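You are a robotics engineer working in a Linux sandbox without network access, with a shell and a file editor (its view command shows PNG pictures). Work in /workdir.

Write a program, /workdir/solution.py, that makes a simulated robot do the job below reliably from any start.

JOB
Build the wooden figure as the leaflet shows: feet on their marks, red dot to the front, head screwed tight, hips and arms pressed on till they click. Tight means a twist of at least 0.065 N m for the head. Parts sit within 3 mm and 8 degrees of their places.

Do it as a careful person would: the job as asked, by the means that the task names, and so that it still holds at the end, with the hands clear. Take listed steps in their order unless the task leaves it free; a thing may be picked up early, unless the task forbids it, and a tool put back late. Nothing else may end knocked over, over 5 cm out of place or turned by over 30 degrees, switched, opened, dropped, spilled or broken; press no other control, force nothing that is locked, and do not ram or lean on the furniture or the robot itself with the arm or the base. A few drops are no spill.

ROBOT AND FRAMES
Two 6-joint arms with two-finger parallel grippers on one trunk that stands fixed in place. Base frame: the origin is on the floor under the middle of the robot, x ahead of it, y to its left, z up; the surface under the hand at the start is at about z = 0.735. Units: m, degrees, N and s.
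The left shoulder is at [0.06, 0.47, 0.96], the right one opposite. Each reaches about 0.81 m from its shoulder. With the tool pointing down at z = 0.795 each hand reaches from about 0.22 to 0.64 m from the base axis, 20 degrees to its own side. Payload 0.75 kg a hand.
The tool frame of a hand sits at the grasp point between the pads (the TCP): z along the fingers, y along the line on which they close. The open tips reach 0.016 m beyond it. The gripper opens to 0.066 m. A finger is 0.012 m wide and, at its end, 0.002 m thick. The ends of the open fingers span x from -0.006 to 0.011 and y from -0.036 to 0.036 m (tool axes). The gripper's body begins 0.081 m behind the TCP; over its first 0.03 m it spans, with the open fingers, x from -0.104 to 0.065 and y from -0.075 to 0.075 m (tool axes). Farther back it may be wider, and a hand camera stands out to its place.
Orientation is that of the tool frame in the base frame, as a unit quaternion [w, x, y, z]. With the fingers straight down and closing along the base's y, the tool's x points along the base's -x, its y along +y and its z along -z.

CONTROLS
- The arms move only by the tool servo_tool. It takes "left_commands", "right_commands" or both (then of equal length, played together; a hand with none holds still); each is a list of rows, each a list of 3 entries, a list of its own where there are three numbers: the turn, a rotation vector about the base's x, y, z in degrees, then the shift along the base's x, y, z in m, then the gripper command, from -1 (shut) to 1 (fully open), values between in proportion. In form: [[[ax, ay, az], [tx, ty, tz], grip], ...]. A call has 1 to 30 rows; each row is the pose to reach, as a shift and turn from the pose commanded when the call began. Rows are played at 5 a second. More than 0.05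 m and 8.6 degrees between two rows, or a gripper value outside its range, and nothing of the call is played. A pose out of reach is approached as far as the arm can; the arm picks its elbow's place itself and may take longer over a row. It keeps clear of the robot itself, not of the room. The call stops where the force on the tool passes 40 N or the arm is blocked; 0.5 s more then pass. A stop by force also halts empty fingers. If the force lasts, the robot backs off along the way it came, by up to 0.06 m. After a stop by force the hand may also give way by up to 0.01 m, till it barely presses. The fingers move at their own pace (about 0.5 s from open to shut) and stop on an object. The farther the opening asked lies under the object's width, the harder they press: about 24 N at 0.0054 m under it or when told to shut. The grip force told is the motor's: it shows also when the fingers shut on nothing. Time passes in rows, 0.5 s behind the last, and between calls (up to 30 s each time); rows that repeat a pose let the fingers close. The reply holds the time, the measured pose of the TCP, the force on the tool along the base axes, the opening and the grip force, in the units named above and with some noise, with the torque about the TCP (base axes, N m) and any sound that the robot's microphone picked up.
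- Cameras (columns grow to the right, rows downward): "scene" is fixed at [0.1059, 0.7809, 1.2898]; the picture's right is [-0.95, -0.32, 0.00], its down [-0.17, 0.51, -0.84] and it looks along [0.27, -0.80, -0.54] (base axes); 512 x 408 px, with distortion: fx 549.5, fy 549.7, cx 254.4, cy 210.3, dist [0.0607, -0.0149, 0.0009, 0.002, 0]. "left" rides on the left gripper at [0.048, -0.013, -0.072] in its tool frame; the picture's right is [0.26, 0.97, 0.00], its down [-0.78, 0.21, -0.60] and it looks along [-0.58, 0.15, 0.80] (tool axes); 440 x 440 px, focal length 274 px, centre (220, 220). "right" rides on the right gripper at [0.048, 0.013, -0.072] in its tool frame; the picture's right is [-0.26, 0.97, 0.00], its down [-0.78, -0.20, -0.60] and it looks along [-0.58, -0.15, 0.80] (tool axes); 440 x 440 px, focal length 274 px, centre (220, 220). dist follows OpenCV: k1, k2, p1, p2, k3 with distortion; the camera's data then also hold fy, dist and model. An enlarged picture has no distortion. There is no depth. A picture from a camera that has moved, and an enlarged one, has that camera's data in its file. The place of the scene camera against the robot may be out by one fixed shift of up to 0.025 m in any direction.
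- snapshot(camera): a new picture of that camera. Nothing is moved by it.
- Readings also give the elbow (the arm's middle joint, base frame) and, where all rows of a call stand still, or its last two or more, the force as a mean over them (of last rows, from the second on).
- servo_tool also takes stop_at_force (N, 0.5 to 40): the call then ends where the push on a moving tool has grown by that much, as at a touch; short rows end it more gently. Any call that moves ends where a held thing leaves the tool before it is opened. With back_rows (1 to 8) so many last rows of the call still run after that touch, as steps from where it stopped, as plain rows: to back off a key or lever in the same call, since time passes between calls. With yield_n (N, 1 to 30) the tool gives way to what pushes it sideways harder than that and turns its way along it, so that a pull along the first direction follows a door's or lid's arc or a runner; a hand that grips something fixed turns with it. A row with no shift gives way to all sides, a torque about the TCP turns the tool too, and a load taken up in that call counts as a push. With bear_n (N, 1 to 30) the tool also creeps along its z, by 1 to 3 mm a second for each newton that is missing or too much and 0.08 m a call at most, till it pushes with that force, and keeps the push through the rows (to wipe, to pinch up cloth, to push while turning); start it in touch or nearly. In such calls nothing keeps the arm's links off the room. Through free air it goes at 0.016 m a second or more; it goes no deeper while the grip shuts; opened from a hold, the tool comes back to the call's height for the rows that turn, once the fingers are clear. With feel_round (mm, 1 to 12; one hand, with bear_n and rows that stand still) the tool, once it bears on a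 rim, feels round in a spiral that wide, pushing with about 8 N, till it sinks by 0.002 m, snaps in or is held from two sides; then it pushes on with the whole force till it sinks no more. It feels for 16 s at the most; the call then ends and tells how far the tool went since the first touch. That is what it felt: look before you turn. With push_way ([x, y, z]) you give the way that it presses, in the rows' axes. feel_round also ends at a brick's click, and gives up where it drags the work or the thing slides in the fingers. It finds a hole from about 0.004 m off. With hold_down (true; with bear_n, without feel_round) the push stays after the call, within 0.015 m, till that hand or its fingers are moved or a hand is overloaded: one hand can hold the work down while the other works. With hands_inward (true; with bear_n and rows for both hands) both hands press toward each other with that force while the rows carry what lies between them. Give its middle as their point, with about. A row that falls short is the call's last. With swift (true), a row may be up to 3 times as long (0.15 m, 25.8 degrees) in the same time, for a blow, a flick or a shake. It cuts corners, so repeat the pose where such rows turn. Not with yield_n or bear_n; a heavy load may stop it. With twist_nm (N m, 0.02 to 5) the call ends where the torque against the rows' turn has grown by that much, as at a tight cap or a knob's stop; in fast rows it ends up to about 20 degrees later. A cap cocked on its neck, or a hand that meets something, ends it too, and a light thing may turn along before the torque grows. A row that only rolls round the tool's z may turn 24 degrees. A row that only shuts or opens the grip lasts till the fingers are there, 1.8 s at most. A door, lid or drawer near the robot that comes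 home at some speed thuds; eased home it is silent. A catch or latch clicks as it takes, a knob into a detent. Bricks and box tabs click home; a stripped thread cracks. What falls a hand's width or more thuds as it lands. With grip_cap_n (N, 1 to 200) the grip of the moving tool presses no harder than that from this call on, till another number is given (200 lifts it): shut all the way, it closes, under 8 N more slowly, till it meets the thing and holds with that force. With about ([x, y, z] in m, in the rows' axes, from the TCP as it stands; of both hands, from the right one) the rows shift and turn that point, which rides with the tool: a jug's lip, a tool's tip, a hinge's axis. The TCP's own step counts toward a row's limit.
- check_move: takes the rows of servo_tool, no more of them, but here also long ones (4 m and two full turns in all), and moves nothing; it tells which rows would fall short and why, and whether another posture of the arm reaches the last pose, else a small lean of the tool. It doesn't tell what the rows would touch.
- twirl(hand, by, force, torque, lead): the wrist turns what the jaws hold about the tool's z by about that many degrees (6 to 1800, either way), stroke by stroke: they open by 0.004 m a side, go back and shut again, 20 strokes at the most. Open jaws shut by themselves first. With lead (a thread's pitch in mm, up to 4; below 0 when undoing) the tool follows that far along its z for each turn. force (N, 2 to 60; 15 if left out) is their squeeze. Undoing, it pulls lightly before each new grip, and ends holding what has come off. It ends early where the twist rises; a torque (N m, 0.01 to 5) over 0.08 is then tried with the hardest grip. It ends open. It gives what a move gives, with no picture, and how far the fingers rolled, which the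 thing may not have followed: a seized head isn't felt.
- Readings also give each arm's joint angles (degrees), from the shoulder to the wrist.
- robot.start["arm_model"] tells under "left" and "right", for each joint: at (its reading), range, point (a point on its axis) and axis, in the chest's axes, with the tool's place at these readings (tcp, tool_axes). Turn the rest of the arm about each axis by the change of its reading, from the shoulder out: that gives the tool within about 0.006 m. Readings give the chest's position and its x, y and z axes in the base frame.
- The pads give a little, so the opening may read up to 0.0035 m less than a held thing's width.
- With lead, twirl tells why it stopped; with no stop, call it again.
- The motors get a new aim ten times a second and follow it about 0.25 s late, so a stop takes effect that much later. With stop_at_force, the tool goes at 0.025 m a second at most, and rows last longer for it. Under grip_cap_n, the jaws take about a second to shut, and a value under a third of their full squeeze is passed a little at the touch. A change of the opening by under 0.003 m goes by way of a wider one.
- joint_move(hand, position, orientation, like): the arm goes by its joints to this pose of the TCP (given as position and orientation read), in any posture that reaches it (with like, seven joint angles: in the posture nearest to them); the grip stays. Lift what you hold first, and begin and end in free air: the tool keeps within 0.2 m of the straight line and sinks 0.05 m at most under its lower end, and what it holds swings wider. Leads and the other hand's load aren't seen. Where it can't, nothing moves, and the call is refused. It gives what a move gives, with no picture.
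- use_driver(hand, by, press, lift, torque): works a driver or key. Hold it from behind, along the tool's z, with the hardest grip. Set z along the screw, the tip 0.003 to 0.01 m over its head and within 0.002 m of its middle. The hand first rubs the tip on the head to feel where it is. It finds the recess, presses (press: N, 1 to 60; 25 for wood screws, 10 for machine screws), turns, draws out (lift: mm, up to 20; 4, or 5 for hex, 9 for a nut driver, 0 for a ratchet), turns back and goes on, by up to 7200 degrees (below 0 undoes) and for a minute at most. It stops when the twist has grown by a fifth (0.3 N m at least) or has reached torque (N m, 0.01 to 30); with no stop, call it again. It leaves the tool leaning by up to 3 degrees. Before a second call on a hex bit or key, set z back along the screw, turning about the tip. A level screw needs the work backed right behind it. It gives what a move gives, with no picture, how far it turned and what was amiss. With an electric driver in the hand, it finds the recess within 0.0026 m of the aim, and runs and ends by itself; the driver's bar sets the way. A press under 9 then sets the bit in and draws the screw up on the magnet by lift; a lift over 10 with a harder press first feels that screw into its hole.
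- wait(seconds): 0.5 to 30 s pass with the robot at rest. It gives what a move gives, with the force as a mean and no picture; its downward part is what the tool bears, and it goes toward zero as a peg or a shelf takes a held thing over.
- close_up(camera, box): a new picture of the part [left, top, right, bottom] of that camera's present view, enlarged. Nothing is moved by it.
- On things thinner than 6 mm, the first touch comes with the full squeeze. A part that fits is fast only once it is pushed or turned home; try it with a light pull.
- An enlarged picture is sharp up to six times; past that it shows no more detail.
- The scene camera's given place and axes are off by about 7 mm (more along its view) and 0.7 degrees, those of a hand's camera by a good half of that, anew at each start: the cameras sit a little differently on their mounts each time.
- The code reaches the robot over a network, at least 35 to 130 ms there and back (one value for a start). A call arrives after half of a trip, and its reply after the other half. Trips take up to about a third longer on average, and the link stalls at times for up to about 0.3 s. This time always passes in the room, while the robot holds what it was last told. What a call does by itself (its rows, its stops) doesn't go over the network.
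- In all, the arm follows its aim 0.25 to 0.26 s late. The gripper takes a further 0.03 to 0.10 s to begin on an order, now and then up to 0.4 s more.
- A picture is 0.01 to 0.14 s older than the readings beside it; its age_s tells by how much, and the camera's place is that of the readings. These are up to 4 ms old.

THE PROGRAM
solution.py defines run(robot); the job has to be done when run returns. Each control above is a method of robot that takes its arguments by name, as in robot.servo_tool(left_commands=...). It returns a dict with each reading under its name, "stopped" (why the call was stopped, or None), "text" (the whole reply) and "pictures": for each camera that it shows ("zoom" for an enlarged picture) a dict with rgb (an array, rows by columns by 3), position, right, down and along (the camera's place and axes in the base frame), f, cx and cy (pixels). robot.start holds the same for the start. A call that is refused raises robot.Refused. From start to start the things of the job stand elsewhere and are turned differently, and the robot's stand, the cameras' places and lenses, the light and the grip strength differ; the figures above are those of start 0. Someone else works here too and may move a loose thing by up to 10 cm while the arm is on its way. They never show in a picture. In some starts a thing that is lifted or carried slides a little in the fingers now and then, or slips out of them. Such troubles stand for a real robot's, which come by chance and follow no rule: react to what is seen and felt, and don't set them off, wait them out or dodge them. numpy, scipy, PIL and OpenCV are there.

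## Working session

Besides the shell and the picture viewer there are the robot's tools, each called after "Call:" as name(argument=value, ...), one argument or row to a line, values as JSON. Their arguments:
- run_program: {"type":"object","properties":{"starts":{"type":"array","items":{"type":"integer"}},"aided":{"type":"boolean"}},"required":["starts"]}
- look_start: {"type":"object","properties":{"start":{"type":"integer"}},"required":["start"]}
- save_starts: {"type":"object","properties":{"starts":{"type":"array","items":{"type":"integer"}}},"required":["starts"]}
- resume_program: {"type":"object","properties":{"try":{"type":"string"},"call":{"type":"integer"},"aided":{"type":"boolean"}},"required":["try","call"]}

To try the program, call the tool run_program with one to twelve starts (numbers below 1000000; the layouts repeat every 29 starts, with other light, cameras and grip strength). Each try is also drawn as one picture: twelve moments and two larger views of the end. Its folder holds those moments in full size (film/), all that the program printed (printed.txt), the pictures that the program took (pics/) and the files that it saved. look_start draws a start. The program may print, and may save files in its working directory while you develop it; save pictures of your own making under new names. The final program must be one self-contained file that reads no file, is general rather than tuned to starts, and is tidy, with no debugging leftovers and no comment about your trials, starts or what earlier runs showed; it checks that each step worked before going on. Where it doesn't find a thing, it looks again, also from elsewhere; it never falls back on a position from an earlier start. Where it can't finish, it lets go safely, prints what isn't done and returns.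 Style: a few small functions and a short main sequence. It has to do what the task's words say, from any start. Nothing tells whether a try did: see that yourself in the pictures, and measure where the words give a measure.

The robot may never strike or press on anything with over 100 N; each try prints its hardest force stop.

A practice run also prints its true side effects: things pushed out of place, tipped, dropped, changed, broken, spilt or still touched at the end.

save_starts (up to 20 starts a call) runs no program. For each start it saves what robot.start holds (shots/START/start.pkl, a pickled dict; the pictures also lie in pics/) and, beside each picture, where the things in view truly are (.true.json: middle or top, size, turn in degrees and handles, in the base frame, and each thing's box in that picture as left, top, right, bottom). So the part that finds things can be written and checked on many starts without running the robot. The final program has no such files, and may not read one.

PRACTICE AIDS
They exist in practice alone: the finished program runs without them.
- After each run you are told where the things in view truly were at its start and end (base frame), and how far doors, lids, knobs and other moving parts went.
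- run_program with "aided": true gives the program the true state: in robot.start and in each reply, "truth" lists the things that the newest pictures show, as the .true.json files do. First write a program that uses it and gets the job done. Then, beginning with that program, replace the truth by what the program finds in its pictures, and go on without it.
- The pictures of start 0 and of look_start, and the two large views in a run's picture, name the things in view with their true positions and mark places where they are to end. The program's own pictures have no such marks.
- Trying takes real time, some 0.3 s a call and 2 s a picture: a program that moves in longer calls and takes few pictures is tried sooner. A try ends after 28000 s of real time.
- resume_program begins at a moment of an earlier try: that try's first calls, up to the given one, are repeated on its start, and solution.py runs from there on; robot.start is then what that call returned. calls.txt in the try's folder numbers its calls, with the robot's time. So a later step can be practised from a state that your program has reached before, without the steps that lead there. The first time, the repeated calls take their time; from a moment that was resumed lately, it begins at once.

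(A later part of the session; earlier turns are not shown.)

```bash
cd /workdir; sed -n 18,66p src/i_handle.py; cat src/e_world.py
```

```text
    return refine(world, [view], thing, [tilt, tilt, 0.06, 0.004, 0.004, 0.0007], reaches)


def pick(world, plan):
    """Takes hold of a part, and lifts it unless it is on the figure."""
    hand, thing, world.handled = plan.hand, plan.thing, plan.thing
    travel_home(world, hand.other)
    hand.open_to(plan.width + SPARE)
    travel(world, hand, backed(thing.pose @ plan.grasp, APPROACH), 0.003)
    if refind(world, hand, thing, COARSE + FINE[2:]) < 0.36:
        raise Trouble(f"the {thing.name} is not where it was")
    hand.settle(backed(thing.pose @ plan.grasp, 0.018), 0.002, 2)
    refind(world, hand, thing, FINE)
    hand.line(backed(thing.pose @ plan.grasp, 0.002), 0.008)
    hand.settle(thing.pose @ plan.grasp, 0.001)
    hand.open_to(0)
    if not -0.0045 < hand.opening - plan.width < 0.003:
        raise Trouble(f"the fingers did not get hold of the {thing.name}")
    hand.held, hand.hold = thing, inv(hand.tool) @ thing.pose
    hand.hold[:3, 3] = np.where([0, 1, 0], inv(plan.grasp)[:3, 3], hand.hold[:3, 3])
    if not world.holds(thing.name, thing.pose):
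        hand.line(raised(hand.tool, 0.03), 0.008)


def let_go(hand):
    if hand.held:
        hand.held.pose, hand.held = hand.tool @ hand.hold, None
    hand.open_to(hand.opening + 0.009)
    hand.line(backed(hand.tool, 0.045))


def set_down(world, hand, goal):
    """Puts the held thing on the table at the goal pose."""
    thing, tool = hand.held, goal @ inv(hand.hold)
    travel(world, hand, raised(tool, 0.02), 0.002)
    hand.settle(raised(tool, 0.004), 0.0015, 2)
    hand.line(raised(tool, -0.002), 0.003, touching=True)
    let_go(hand)
    thing.pose = placed(goal, np.r_[thing.pose[:2, 3], goal[2, 3]])


def put_away(world, hand):
    """Sets the held thing down where it came from or at a free spot; failing that, right below the hand."""
    thing = hand.held
    goals = np.concatenate([thing.pose[None]] + (resting_poses(world, thing) if thing.name != "base" else []))
    score = place_merit(world, hand, thing, goals @ inv(hand.hold), np.full(len(goals), hand.opening + 0.003), 0.01)
    for goal in goals[np.argsort(0.02 * np.arange(len(goals)) - score - goals[:, 2, 2])[:3]]:
        with suppress(Trouble):
            hand.line(raised(hand.tool, 0.012))


# ---------------------------------------------------------------- the table top, and moving clear of it

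def gripper_balls():
    """Balls (x, y, z, radius, side of the finger that carries it) which fill a shut gripper, in m."""
    balls = []
    for z, s in itertools.product((14.5, 11, 6, 0, -8, -18, -30, -45, -60), (1, -1)):
        t = (16 - z) / 42
        r = max(1.5, 1.2 + 7.3 * t)
        balls += [(x, s * (0.7 + 11.7 * t), z, r, s) for x in np.linspace(0.8 * r - 1.3 - 15.5 * t, 8.9 + 9.2 * t - 0.8 * r, 3)]
    balls += [(x, y, -94, 14, 0) for x in (-18, 18) for y in np.linspace(-65, 65, 8)]
    balls += [(0, y, -112, 30, 0) for y in (-48, -20, 20, 48)]
    balls += [(x, 0, -119, 34, 0) for x in (-80, -50)] + [(50, y, -84, 19, 0) for y in (-13, 13)]
    balls += [(0, 0, z, 46, 0) for z in (-130, -165, -200)]
    return np.array(balls) * [0.001, 0.001, 0.001, 0.001, 1]


BALLS = gripper_balls()
BALL_SKIN = unit(ball(1)[::3])


def arm_balls(hand, q, opening):
    """Centres and radii of balls that fill the gripper and the forearm at the joint angles q (n x 6)."""
    elbow, wrist, tool = (hand.stand @ T for T in links(hand.side, q + hand.offsets))
    centres = apply(tool, BALLS[:, :3] + np.outer(BALLS[:, 4], [0, opening / 2, 0]))
    forearm = np.linspace(wrist[:, :3, 3], elbow[:, :3, 3], 6, axis=1)[:, 1:]
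    return np.concatenate([centres, forearm], 1), np.r_[BALLS[:, 3], [0.045] * 5]


class Thing:
    def __init__(self, name, pose):
        self.name, self.pose, self.shape = name, pose, SHAPES[name]

    @property
    def skin(self):
        return apply(self.pose, skin_of(self.shape))

    @property
    def middle(self):
        points = self.skin
        return (points.min(0) + points.max(0)) / 2


class Room:
    """What a hand has to keep clear of: points of things, the table and the robot's own stand."""

    def __init__(self, points):
        self.tree = cKDTree(np.vstack(points + [[0, 0, 0]]))

    def distance(self, points, limit=0.08, lift=0.0):
        near = np.minimum(self.tree.query(points, distance_upper_bound=limit)[0], limit)
        stand = norm(np.maximum(points[..., ::2] - STAND, 0), axis=-1)
        column = np.hypot(norm(abs(points[..., :2]) - [0.06, 0.47], axis=-1), np.maximum(points[..., 2] - 0.97, 0))
        floor = points[..., 2] - TABLE
        return np.min([near, floor + lift * (floor > 0.0019), stand, column - 0.06], 0)

    def clearance(self, hand, q, opening, load=None, lift=0.0):
        """The least gap at each of the joint angles q; load holds points that ride on the tool."""
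        centres, radii = arm_balls(hand, q, opening)
        small = radii < 0.0125
        gaps = [(self.distance(centres[:, small], 0.04, lift) - radii[small]).min(1),
                (self.distance(centres[:, ~small], 0.078) - radii[~small] - 0.003).min(1)]
        if load is not None:
            gaps.append(self.distance(apply(hand.tool_at(q), load), 0.03).min(1))
        return np.min(gaps, 0)


def arm_skin(hand, q, opening, margin=0.012):
    centres, radii = arm_balls(hand, np.reshape(q, (-1, 6)), opening)
    return thinned((centres[:, :, None] + (radii[:, None, None] + margin) * BALL_SKIN).reshape(-1, 3), 0.008)


# A part, what it goes onto, its place in the figure (mm), and how far it slides down from the tip that it meets.
Step = namedtuple("Step", "name support place slide")
STEPS = [Step("shin", "base", (13, 0, 0), 123.5), Step("shin", "base", (-13, 0, 0), 123.5),
         Step("thigh", "base", (13, 0, 56), 67.5), Step("thigh", "base", (-13, 0, 56), 67.5),
         Step("hips", "base", (0, 0, 112), 11.5), Step("waist", "hips", (0, 0, 140), 75),
         Step("chest", "hips", (0, 0, 154), 61), Step("neck", "hips", (0, 0, 196), 19), Step("head", "hips", (0, 0, 207), 8),
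         Step("hanging arm", "chest", (36, 0, 188), 9.6), Step("waving arm", "chest", (-36, 0, 188), 9.6)]
SLACK = np.array([0.006, 0.006, 0.035, 0.0004, 0.0004, 0.0004, 0.008, 0.008, 0.06, 0.0003, 0.0003, 0.0004])


def frames_of(base, slack):
    """The figure's frame as the base, the hips and the chest carry it, given the slack of the last two."""
    hips = base @ shift(0, 0, 0.118) @ twist(slack[:6]) @ shift(0, 0, -0.118)
    return {"base": base, "hips": hips, "chest": hips @ shift(0, 0, 0.175) @ twist(slack[6:]) @ shift(0, 0, -0.175)}


def ceiling():
    """Points above all that may be on the table, with the leaflet at its back."""
    x, y = grid(np.arange(0.2, 0.8, 0.012), np.arange(-0.4, 0.6, 0.012))
    return np.c_[x, y, np.clip(0.88 + 1.6 * (x - 0.5) + 0.9 * np.maximum(-0.2 - y, 0), 0.88, 1.02)]


class World:
    """The base's pose, the steps that are done on it, the loose parts, and points of everything else."""

    def __init__(self):
        self.base, self.slack, self.done, self.loose = None, np.zeros(12), [], []
        self.fixed, self.ground, self.handled, self.clicks, self.setbacks = ceiling(), None, None, 0, 0

    def bodies(self, base, slack):
        """The (shape, pose) of the base and the parts on it; the neck has too much play to be traced."""
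        frames = frames_of(base, slack)
        return [(SHAPES["base"], base)] + [
            ((BACKGROUND if step.name == "neck" else SHAPES)[step.name],
             frames.get(step.name, frames[step.support]) @ shift(*np.array(step.place) / 1000)) for step in self.done]

    @property
    def figure(self):
        if self.base is None:
            return []
        names = ["base"] + [step.name for step in self.done]
        return [Thing(name, pose) for name, (_, pose) in zip(names, self.bodies(self.base, self.slack))]

    def built_shape(self):
        """The lumps of the parts on the base, in the base's frame."""
        return [Lump(apply(pose, lump.points) * 1000, lump.kind, lump.traced)
                for shape, pose in self.bodies(np.eye(4), self.slack)[1:] for lump in shape]

    def seat(self, step):
        """The pose that the step's part is to have: on its support, and square to the base."""
        seat = frames_of(self.base, self.slack)[step.support] @ shift(*np.array(step.place) / 1000)
        return seat @ spin(2, heading((inv(seat) @ self.base)[:, 0]))

    def tip(self, step):
        return apply(self.seat(step), UP * (step.slide - 8.6 * step.name.endswith("arm")) / 1000)

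    def holds(self, name, pose):
        """Whether a part at this pose is on the rod, spine or peg where the next step wants it."""
        step = STEPS[len(self.done)]
        if self.base is None or name != step.name:
            return False
        offset = apply(inv(self.seat(step)), pose[:3, 3])
        return norm(offset[:2]) < 0.004 and -0.006 < offset[2] < step.slide / 1000 - 0.002

    def room(self, without=(), hand=None):
        """The obstacles but for some things; with a hand, its other hand is one of them."""
        points = [self.fixed] + [thing.skin for thing in self.figure + self.loose if thing not in without]
        return Room(points + ([arm_skin(hand.other, hand.other.q, hand.other.opening)] if hand else []))

    def background(self, without=()):
        return [(BACKGROUND[thing.name], thing.pose) for thing in self.figure + self.loose if thing not in without]


def level(base):
    """The base's pose as it stands flat on the table."""
    return shift(*base[:2, 3], DISC) @ spin(2, heading(base[:, 0]))


def load_of(thing, hold):
    """Sparse points of a thing in the frame of the tool that holds it."""
    return thinned(apply(hold, skin_of(thing.shape)), 0.007)


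def home(hand):
    """A pose high up at the side, from which the camera overlooks the middle of the table."""
    return placed(tool_turn(78 * SIDE[hand.side], -3), [0.28, -0.36 * SIDE[hand.side], 1.08])


def detours(hand, T):
    """Joint angles of poses above the pose T, behind it, nearer to the shoulder, and up and aside."""
    inward = unit((shoulder(hand.side) - T[:3, 3]) * [1, 1, 0])
    ways = [height * UP - back * T[:3, 2] + near * inward for height, back, near in [
        (0.05, 0, 0), (0.02, 0.05, 0), (0.11, 0, 0), (0, 0.12, 0), (0.08, 0.04, 0.04), (0.18, 0, 0.03), (0.24, 0, 0.08)]]
    q, room = hand.solve(placed(T, T[:3, 3] + np.vstack([ways, rings([(0.05, 0.05), (0.15, 0.08)], count=6)])))
    return list(q[room > 0])


def route(hand, room, start, goal, opening, load=None):
    """The shortest of a few joint paths that keeps a margin, save near its ends, or None."""
    ends, rest = np.array([start, goal]), hand.solve(home(hand))[0]
    at_ends, places = room.clearance(hand, ends, opening, load), hand.tool_at(ends)[:, :3, 3]
    checked = {}

    def clear(a, b, margin):
        key = a.tobytes() + b.tobytes()
        if key not in checked:
            q = hand.spaced([a, b], 0.014, 5)
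            away = norm(hand.tool_at(q)[:, None, :3, 3] - places, axis=2)
            gaps = room.clearance(hand, q, opening, load)
            checked[key] = gaps[gaps <= (np.minimum(at_ends, 0.012) - 0.002 + 0.2 * away).min(1)].min(initial=1)
        return checked[key] > margin

    for margin in (0.02, 0.009, 0.003):
        if clear(start, goal, margin):
            return hand.spaced([start, goal], 0.028, 6)
        first, last = ([q] + [d for d in detours(hand, hand.tool_at(q)) if clear(q, d, margin)] for q in ends)
        choices = [[a, *middle, b] for a in first for b in last for middle in ([], [rest], [(a + b + rest) / 3])]
        choices.sort(key=lambda c: (abs(np.diff([start, *c, goal], axis=0)) * [3, 3, 2, 1, 1, 0.7]).max(1).sum())
        for corners in choices:
            if all(clear(a, b, margin) for a, b in itertools.pairwise(corners)):
                return hand.spaced([start, *corners, goal], 0.028, 6)


def travel(world, hand, goal, within=0.004):
    """Takes a hand to a pose along a free path; the other hand makes way where it has to."""
    q, reach = hand.solve(goal)
    if reach < -rad(3):
        raise Trouble(f"a place is out of the {hand.side} hand's reach")
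    if norm(gap(hand.tool, goal) * [0.05, 0.05, 0.05, 1, 1, 1]) < within:
        return
    load = load_of(hand.held, hand.hold) if hand.held else None
    path = route(hand, world.room([hand.held], hand), hand.q, q, hand.opening, load)
    if path is None and not hand.other.held and abs(goal - home(hand)).max() > 0:
        travel_home(world, hand.other)
        path = route(hand, world.room([hand.held], hand), hand.q, q, hand.opening, load)
    if path is None:
        raise Trouble(f"there is no free path for the {hand.side} hand")
    hand.play(path)
    if hand.settle(goal, within) > within + 0.008:
        raise Trouble(f"the {hand.side} hand did not get to its place")


def travel_home(world, hand):
    travel(world, hand, home(hand), 0.025)
```

```bash
cd /workdir; cat src/b_shapes.py src/g_xidentify.py
```

```text
# ---------------------------------------------------------------- shapes, as convex lumps (sizes in mm)

# An outline of a material is not traced where it lies over one of the materials listed with it.
MATERIALS = {"wood": ["wood"], "brown": ["wood", "metal", "brown"], "metal": ["wood", "metal"],
             "black": ["black", "wood"], "mark": ["wood", "metal"]}


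class Lump:
    def __init__(self, points, kind="wood", traced=True):
        self.points, self.kind, self.traced = np.reshape(points, (-1, 3)) / 1000, kind, traced

    @cached_property
    def planes(self):
        return ConvexHull(self.points).equations

    @cached_property
    def skin(self):
        """Points about 2.5 mm apart all over the surface."""
        if self.kind == "mark":
            return self.points
        patches = []
        for corners in self.points[ConvexHull(self.points).simplices]:
            n = int(np.ptp(corners, axis=0).max() / 0.002) + 2
            a, b = np.triu_indices(n)
            patches.append(np.c_[a, b - a, n - 1 - b] @ corners / (n - 1))
        return thinned(np.vstack(patches), 0.0025)


def thinned(points, spacing):
    """One point from each cell of a grid."""
    cells = np.rint(points / spacing).astype(np.int64) @ [1, 1 << 20, 1 << 40]
    return points[np.unique(cells, return_index=True)[1]]


def skin_of(shape):
    return np.vstack([lump.skin for lump in shape])


def rings(rows, power=2.0, count=24):
    """Superellipses with the rows (z, radius) or (z, half width, half depth)."""
    a = np.arange(count) * 2 * np.pi / count
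    c, s = (np.sign(v) * abs(v) ** (2 / power) for v in (np.cos(a), np.sin(a)))
    return np.vstack([np.c_[row[1] * c, row[-1] * s, np.full(count, row[0])] for row in rows])


def ball(radius):
    return rings([(radius * np.sin(a), radius * np.cos(a)) for a in rad(np.arange(-80, 81, 20))], count=16)


def box(x, y, z):
    return np.array(list(itertools.product(x, y, z)), float)


def limb(points, x, z, angle):
    """Points laid from (x, z) along the direction that is turned by the angle from up towards x."""
    return apply(shift(x, 0, z) @ spin(1, rad(angle)), points)


def turned(*rows):
    return Lump(rings(rows))


def arm_shape(*joints_xz):
    """An arm about the middle of its shoulder ball, from the (x, z) of its top, elbow, wrist and tip."""
    profiles = [[(0, 6.5), (0.12, 6.9), (0.3, 6.9), (0.6, 6.1), (0.88, 5.3)],
                [(0.1, 5.4), (0.3, 6.0), (0.55, 5.4), (0.93, 4.0)],
                [(0.1, 2.9, 3.6), (0.3, 4.2, 5.2), (0.5, 4.6, 5.6), (0.75, 4.0, 4.9), (1, 2.0, 2.5)]]
    lumps = [Lump(ball(8.8))]
    for (a, b), profile in zip(itertools.pairwise(np.array(joints_xz)), profiles):
        rows = [(row[0] * norm(b - a), *row[1:]) for row in profile]
        lumps.append(Lump(limb(rings(rows, count=16), *a, deg(np.arctan2(*(b - a))))))
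    return lumps + [Lump(ball(r) + [x, 0, z]) for (x, z), r in zip(joints_xz[1:3], (5.4, 3.8))]


def foot_mark(x):
    a = np.arange(32) * np.pi / 16 + np.pi / 32
    return Lump(np.c_[x + 9.1 * np.cos(a), 8.55 * np.sin(a) + np.where(a < np.pi, 19.2, -1.0), 0 * a], "mark")


def board_shape(x, y, pegs):
    return [Lump(box((-x, x), (-y, y), (-12, 0)), "brown")] + [
        Lump(rings([(0, 2), (top, 2)], count=8) + [*place, 0], "metal") for *place, top in pegs]


def finger_shape(s):
    tip = np.array([(-1.3, 0, 16), (8.9, 0, 16), (8.4, 1.7, 16), (-1.5, 1, 16),
                    (-16.8, 4.3, -26), (18.1, 4.8, -26), (16.2, 21.1, -26), (-17.3, 19.5, -26)])
    root = np.vstack([tip[4:], box((-30, 33), (3, 30), (-60, -45))])
    return [Lump(tip * [1, s, 1], "black"), Lump(root * [1, s, 1], "black", False)]


FINGERS = [finger_shape(1), finger_shape(-1)]
GRIPPER_BODY = [Lump(box((-30, 30), (-78, 78), (-125, -77)), "black", False),
                Lump(box((-104, -30), (-25, 25), (-135, -93)), "black", False),
                Lump(box((38, 66), (-28, 28), (-95, -68)), "black", False)]
LEAFLET = Lump(np.vstack([box((-2, 195), (-212, 212), (0,)), box((94, 99), (-212, 212), (267,))]))
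BOARDS = [board_shape(75, 70, [(-50, -35, 12), (0, -34, 10), (-30, 42, 18)]),
          board_shape(47.5, 70, box((-28, 28), (-25.5, 42.5), (21,)))]
SHAPES = {
    "base": [foot_mark(13), foot_mark(-13),
             Lump(rings([(-6.3, 62), (-3.2, 61.2), (-0.9, 58.9), (0, 55.7)], count=64), "brown"),
             Lump(rings([(-20.5, 62), (-6.3, 62)], count=64), "brown", False)]
            + [Lump(rings([(0, 1.8), (119.5, 1.8), (123.5, 0.8)], count=12) + [x, 0, 0], "metal") for x in (13, -13)],
    "shin": [turned((16, 4.9), (22, 5.7), (30, 7.0), (38, 8.2), (44, 8.55), (48, 8.4), (52, 8.0), (56, 6.8)),
             Lump(ball(5.7) + [0, 0, 12.2]),
             Lump(np.vstack([rings([(0, r), (7.5, r)], 2.6, 16) + [0, y, 0] for y, r in ((-1.7, 6.3), (19.4, 6.8))]))],
    "thigh": [turned((9, 7.1), (20, 8.6), (30, 9.8), (36, 10.5), (40, 10.7), (45, 9.8)),
              turned((0, 5.1), (2, 6.4), (4, 7), (6, 7), (8, 6.3), (9.5, 5)),
              turned((45, 7.5), (47, 8.35), (49, 8.75), (51, 8.75), (53, 8.25), (56, 6.35))],
    "hips": [Lump(rings([(0, 22.3, 13.4), (3, 24.1, 14.8), (8, 25.1, 15.3), (14, 23.6, 14.2), (20, 21.2, 12.8),
                         (28, 16.3, 10)], 2.45, 32)),
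             Lump(box((-2.45, 2.45), (-2.45, 2.45), (28, 83)), "metal"),
             Lump(rings([(83, 1.7), (102.3, 1.7), (103, 1.1)], count=12), "metal")],
    "waist": [turned((0, 9.9), (2, 11), (4.5, 11.8), (7, 12.05), (9.5, 11.8), (12, 11), (14, 9.9))],
    "chest": [Lump(rings([(0, 16, 9.6), (10, 18.9, 11.8), (20, 21.6, 13.3), (28, 24, 14.5), (34, 24.1, 14.7),
                          (37.8, 23.3, 13.9), (42, 17.5, 10.2)], 2.45, 32))]
             + [Lump(box((20 * s, 39.1 * s), (-2.4, 2.4), (23.6, 26.4)), "metal") for s in (1, -1)]
             + [Lump(box((34.2 * s, 37.8 * s), (-1.8, 1.8), (26.4, 35.1)), "metal") for s in (1, -1)],
    "neck": [turned((0, 6.1), (2, 6.75), (5.5, 7), (9, 6.75), (11, 6.1))],
    "head": [turned((0, 6.7), (3, 8.7), (7, 10.5), (12, 11.95), (17, 12.8), (21, 12.9), (25, 12.1), (28, 10.8),
                    (31, 8.5), (33, 5.2), (34, 1.8))],
    "hanging arm": arm_shape((9.3, -5.4), (20.9, -41.8), (25.8, -74.8), (27, -96.1)),
    "waving arm": arm_shape((-8, 0.7), (-44.1, 3.6), (-64.5, 30.7), (-75.1, 48.8)),
}


def untraced(shape):
    """The same shape as mere background, which hides outlines or blends with them."""
    return [Lump(lump.points * 1000, lump.kind, False) for lump in shape if lump.kind != "mark"]


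BACKGROUND = {name: untraced(shape) for name, shape in SHAPES.items()}


# ---------------------------------------------------------------- telling which part rests where, and how

COMPASS = np.float32(rings([(0, 1)], count=16)[:, :2])


@cache
def key_points(name):
    """The middle of a part's wood, and about it: its outermost points, points all over it, and points on its metal."""
    wood, metal = (np.vstack([lump.skin for lump in SHAPES[name] if lump.kind == kind] + [np.zeros((0, 3))])
                   for kind in ("wood", "metal"))
    groups = thinned(wood[(wood @ ball(1).T).argmax(0)], 0.002), thinned(wood, 0.012), thinned(metal, 0.012)
    return wood.mean(0), *(np.float32(points - wood.mean(0)) for points in groups)


def likeness(images, name, poses):
    """How well a part with its middle at each of the poses explains the wood and the thin things in the pictures."""
    score = 0
    for view, wood, thin, blur in images:
        corners, skin, metal = (view.project(apply(np.float32(inv(view.camera) @ poses), points)) for points in key_points(name)[1:])
        rim = np.take_along_axis(corners, (COMPASS @ np.float32(corners).transpose(0, 2, 1)).argmax(2)[..., None], 1)
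        score += (sample(wood, rim - blur * COMPASS) - sample(wood, rim + blur * COMPASS)).mean(1) + 0.5 * sample(wood, skin).mean(1)
        score += sample(thin, metal).mean(1) if metal.size else 0
    return score


def guesses(views, spot, names):
    """For each kind of part the pose at a spot that looks likeliest, bred from random ones."""
    scales, stages = [view.f / norm(view.camera[:3, 3] - spot) for view in views], []
    thins = [soft(cv2.absdiff(view.rgb, cv2.medianBlur(view.rgb, int(0.016 * scale) | 1)).max(2) / 25 - 0.8) * ~view.masked
             for view, scale in zip(views, scales)]
    for size, keep in ((0.004, 40), (0.003, 30), (0.002, 20), (0.0015, 12), (0.001, 8), (0.001, 1)):
        stages.append((size, keep, [(view, *(cv2.GaussianBlur(np.float32(image), (0, 0), size * scale)
                                             for image in (view.woodenness / 100, thin)), size * scale)
                                    for view, thin, scale in zip(views, thins, scales)]))
    for name in names:
        middle, corners, _, metal = key_points(name)
        tilt = RANDOM.choice([0, 20, 40, 60, 90, 90, 90, 180], 1000)
        poses = spin(2, RANDOM.uniform(0, 7, 1000)) @ spin(0, rad(tilt)) @ spin(2, RANDOM.integers(0, 12, 1000) * np.pi / 6)
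        lift = np.outer(-apply(poses, corners)[..., 2].min(1), UP)
        poses = placed(poses, spot + lift + RANDOM.normal(0, [0.004, 0.004, 0], (1000, 3)))
        for size, keep, images in stages:
            best = poses[np.argsort(-likeness(images, name, poses))[:keep]]
            steps = RANDOM.normal(0, [size / 4 / np.vstack([corners, metal]).std()] * 3 + [size / 2] * 3, (240, 6))
            poses = np.array([*best, *map(nudge, itertools.cycle(best), steps)])
        yield Thing(name, best[0] @ shift(*-middle))


def pivoted(thing, turn):
    """The same part, turned about the middle of its wood; the turn is given in its own axes."""
    middle = shift(*key_points(thing.name)[0])
    return Thing(thing.name, thing.pose @ middle @ turn @ inv(middle))


def flipped(thing, axis):
    return pivoted(thing, spin(axis, np.pi))


def explained(views, thing):
    """The area of wood, less that of other things, which a part covers in the pictures."""
    total = 0.0
    for view in views:
        mask = np.zeros(view.size[::-1], np.uint8)
        for lump in thing.shape:
            if lump.kind == "wood":
                paint(mask, view.pixels(apply(thing.pose, lump.points)))
        total += view.woodenness[mask > 0].sum() * (norm(view.camera[:3, 3] - thing.middle) / view.f) ** 2
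    return total


def share(support):
    """The share of an outline that was found in the pictures."""
    good, total = np.sum(support, 0)
    return good / max(total, 25)


def refine(world, views, thing, spread, reaches):
    """Fits a part's pose to pictures, which may each be shifted a little; gives the share of its outline found."""
    centre, around = shift(*thing.middle), world.background([thing])

    def moved(x):
        return nudge(centre, x) @ inv(centre) @ thing.pose

    def scene(x):
        things = [(thing.shape, moved(x))] + around
        return [view.bodies(things, view.camera @ shift(*slip, 0)) for view, slip in zip(views, x[6:].reshape(-1, 2))]

    result = fit(views, scene, np.r_[spread, [0.001 if views[1:] else 1e-6] * 2 * len(views)], reaches)
    thing.pose = moved(result.x)
    return share([support[0] for support in result.support])


def dot_evidence(views, chest):
    """Above 0 where the pictures show the red dot on the chest's front, below 0 where they show that it is not."""
    patch, seen = apply(chest.pose, box((-0.002, 0, 0.002), (0.0145,), (0.0245, 0.0267, 0.029))), [0.0]
    for view in views:
        if unit(view.camera[:3, 3] - patch[4]) @ chest.pose[:3, 1] > 0.3 and view.sees(patch[4]):
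            seen.append(sample(view.classes("red", "wood"), view.pixels(patch[None])).mean((0, 1)) @ [3, -1])
    return sum(seen)


def dot_balance(views, chest):
    return dot_evidence(views, chest) - dot_evidence(views, flipped(chest, 2))


def rested(thing, down):
    """The part as it rests on the ground, on the face that bears it best of those that look about that way."""
    middle = key_points(thing.name)[0]
    faces = ConvexHull(np.vstack([lump.points for lump in thing.shape]) - middle).equations
    *normal, depth = faces[np.where(faces[:, :3] @ down > np.cos(rad(15)), faces[:, 3], -1).argmax()]
    axis = np.cross(normal, -thing.pose[2, :3])
    thing = pivoted(thing, twist(np.r_[unit(axis) * np.arctan2(norm(axis), -thing.pose[2, :3] @ normal), 0, 0, 0]))
    lowest = apply(thing.pose, middle)[2] + depth
    return Thing(thing.name, raised(thing.pose, min((floor - lowest for floor in (TABLE, BOARD, DISC)), key=abs)))


def identify(world, views, spot, names):
    """The part that suits a spot best, and the share of its outline that is found."""
    found, reaches = {}, [0.006, 0.004, 0.003, 0.002, 0.001, 0.0007]

    def trial(thing):
        if max(found.values(), default=0) < 0.68:
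            found[thing] = refine(world, views, thing, [0.15] * 3 + [0.004] * 3, reaches)

    for guess in sorted(guesses(views, spot, names), key=lambda thing: -explained(views, thing))[:3]:
        for axis in {"head": [0], "thigh": [0], "hips": [0], "chest": [0, 1]}.get(guess.name, []):
            trial(flipped(guess, axis))
        trial(guess)
    for _ in range(10 * (max(found.values()) > 0.15)):
        thing = max(found, key=found.get)
        trial(pivoted(thing, twist(np.r_[RANDOM.normal(0, 0.011 / np.ptp(thing.skin, axis=0).max(), 3), 0, 0, 0])))
    best = max(found, key=found.get)
    for down, bonus in [(-best.pose[2, :3], 0.08)] + [(-UP, 0.12)] * (best.name in ("neck", "waist")):
        thing = rested(best, down)
        found[thing] = refine(world, views, thing, [1e-5, 1e-5, 0.1, 0.004, 0.004, 1e-6], reaches[2:]) + bonus
    thing, score = max(found.items(), key=lambda item: item[1])
    if thing.name == "chest":
        evidence = dot_balance(views, thing)
        return thing if evidence > 0 else flipped(thing, 2), score * (abs(evidence) > 0.6)
    return thing, score


def close_views(views, spot):
    """One picture from each of the places that show a spot best."""
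    views = sorted((view for view in views if view.sees(spot + 0.01 * UP)), key=lambda view: norm(view.pixels(spot + 0.025 * UP) - view.size / 2))
    return [view for k, view in enumerate(views) if all(norm(view.camera - other.camera) > 0.01 for other in views[:k])][:6]


def missing_parts(world):
    names = [step.name for step in STEPS[len(world.done):]]
    for thing in world.loose:
        names.remove(thing.name)
    return names


def adopt_parts(world, views, spots):
    """Adds to the loose parts those missing ones that the pictures show at the spots."""
    names = sorted(set(missing_parts(world)))
    found = [identify(world, shown, spot, names) for spot in spots if len(shown := close_views(views, spot)) > 1]
    for thing, score in sorted(found, key=lambda f: -f[1]):
        apart = all(np.median(cKDTree(other.skin).query(thing.skin)[0]) > 0.006 for other in world.loose)
        if score > (0.38 if thing.name == "chest" else 0.5) and apart and thing.name in missing_parts(world):
            world.loose.append(thing)


def survey(world, hands):
    """Finds the things on the table and every part that is not yet on the figure."""
    wide, close = [], []
    for attempt in range(4):
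        if attempt != 1:
            world.fixed = ceiling()
            area = plane((0.2, -0.32), (0.67, 0.43), 0.04, TABLE).reshape(-1, 3)
            wide += [hand.look() for hand, _ in visit(world, covering_views(world, hands, area, 6 if attempt else 11))]
        map_table(world, wide)
        world.loose = [thing for thing in world.loose if attempt or explained(wide, thing) >= 0]
        spots, fixed = wooden_spots(world, wide), world.fixed
        world.fixed = np.vstack([fixed] + [spots + height * UP for height in np.arange(0, 0.11, 0.01)])
        needed = len(spots) and missing_parts(world)
        for hand, points in visit(world, covering_views(world, hands, spots + 0.025 * UP, 12) if needed else []):
            wide.append(hand.look())
            close += [hand.look(point, 0.06) for point in points]
        adopt_parts(world, close, spots)
        if not missing_parts(world):
            return map_table(world, wide)
    raise Trouble(f"these parts are nowhere to be seen: {', '.join(missing_parts(world))}")


def inspect(world, hands):
    """Finds the figure anew, and the next step's part too if that is already on it."""
    step, sightings, views = STEPS[len(world.done)], [], []
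    untouched = [thing for thing in world.loose if thing is not world.handled and thing.name != step.name]
    world.fixed, world.loose = ceiling(), untouched
    afar = next(filter(None, (find_base(world, hand, world.base[:3, 3]) for hand in hands)), None)
    world.base = level((afar or search_base(world, hands)[1])[0])
    world.loose = untouched + [Thing(step.name, world.seat(step))]
    points = np.array([world.base[:3, 3], world.loose[-1].middle])
    for hand, _ in visit(world, covering_views(world, hands, points, 5)):
        sightings += [found[0] for found in [find_base(world, hand, points[0])] if found]
        views.append(hand.look(points[1], 0.075))
    if sightings:
        world.base = level(min(sightings, key=lambda a: sum(norm(a - b) for b in sightings)))
    world.loose, turns = untouched, spin(2, rad(np.arange(0, 360, {"shin": 20, "chest": 90}.get(step.name, 360))))
    found = {thing: refine(world, views, thing, [0.01, 0.01, 0.2, 0.001, 0.001, 0.004], [0.005, 0.003, 0.002, 0.001, 0.0007])
             for height in (0.002, 0.041)[:1 + (step.name == "chest")]
             for thing in (Thing(step.name, raised(world.seat(step) @ turn, height)) for turn in turns)}
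    thing = max(found, key=lambda thing: found[thing] + 0.05 * (step.name == "chest") * dot_balance(views, thing))
    if found[thing] > 0.4 and explained(views, thing) > 0:
        world.loose.append(thing)
```

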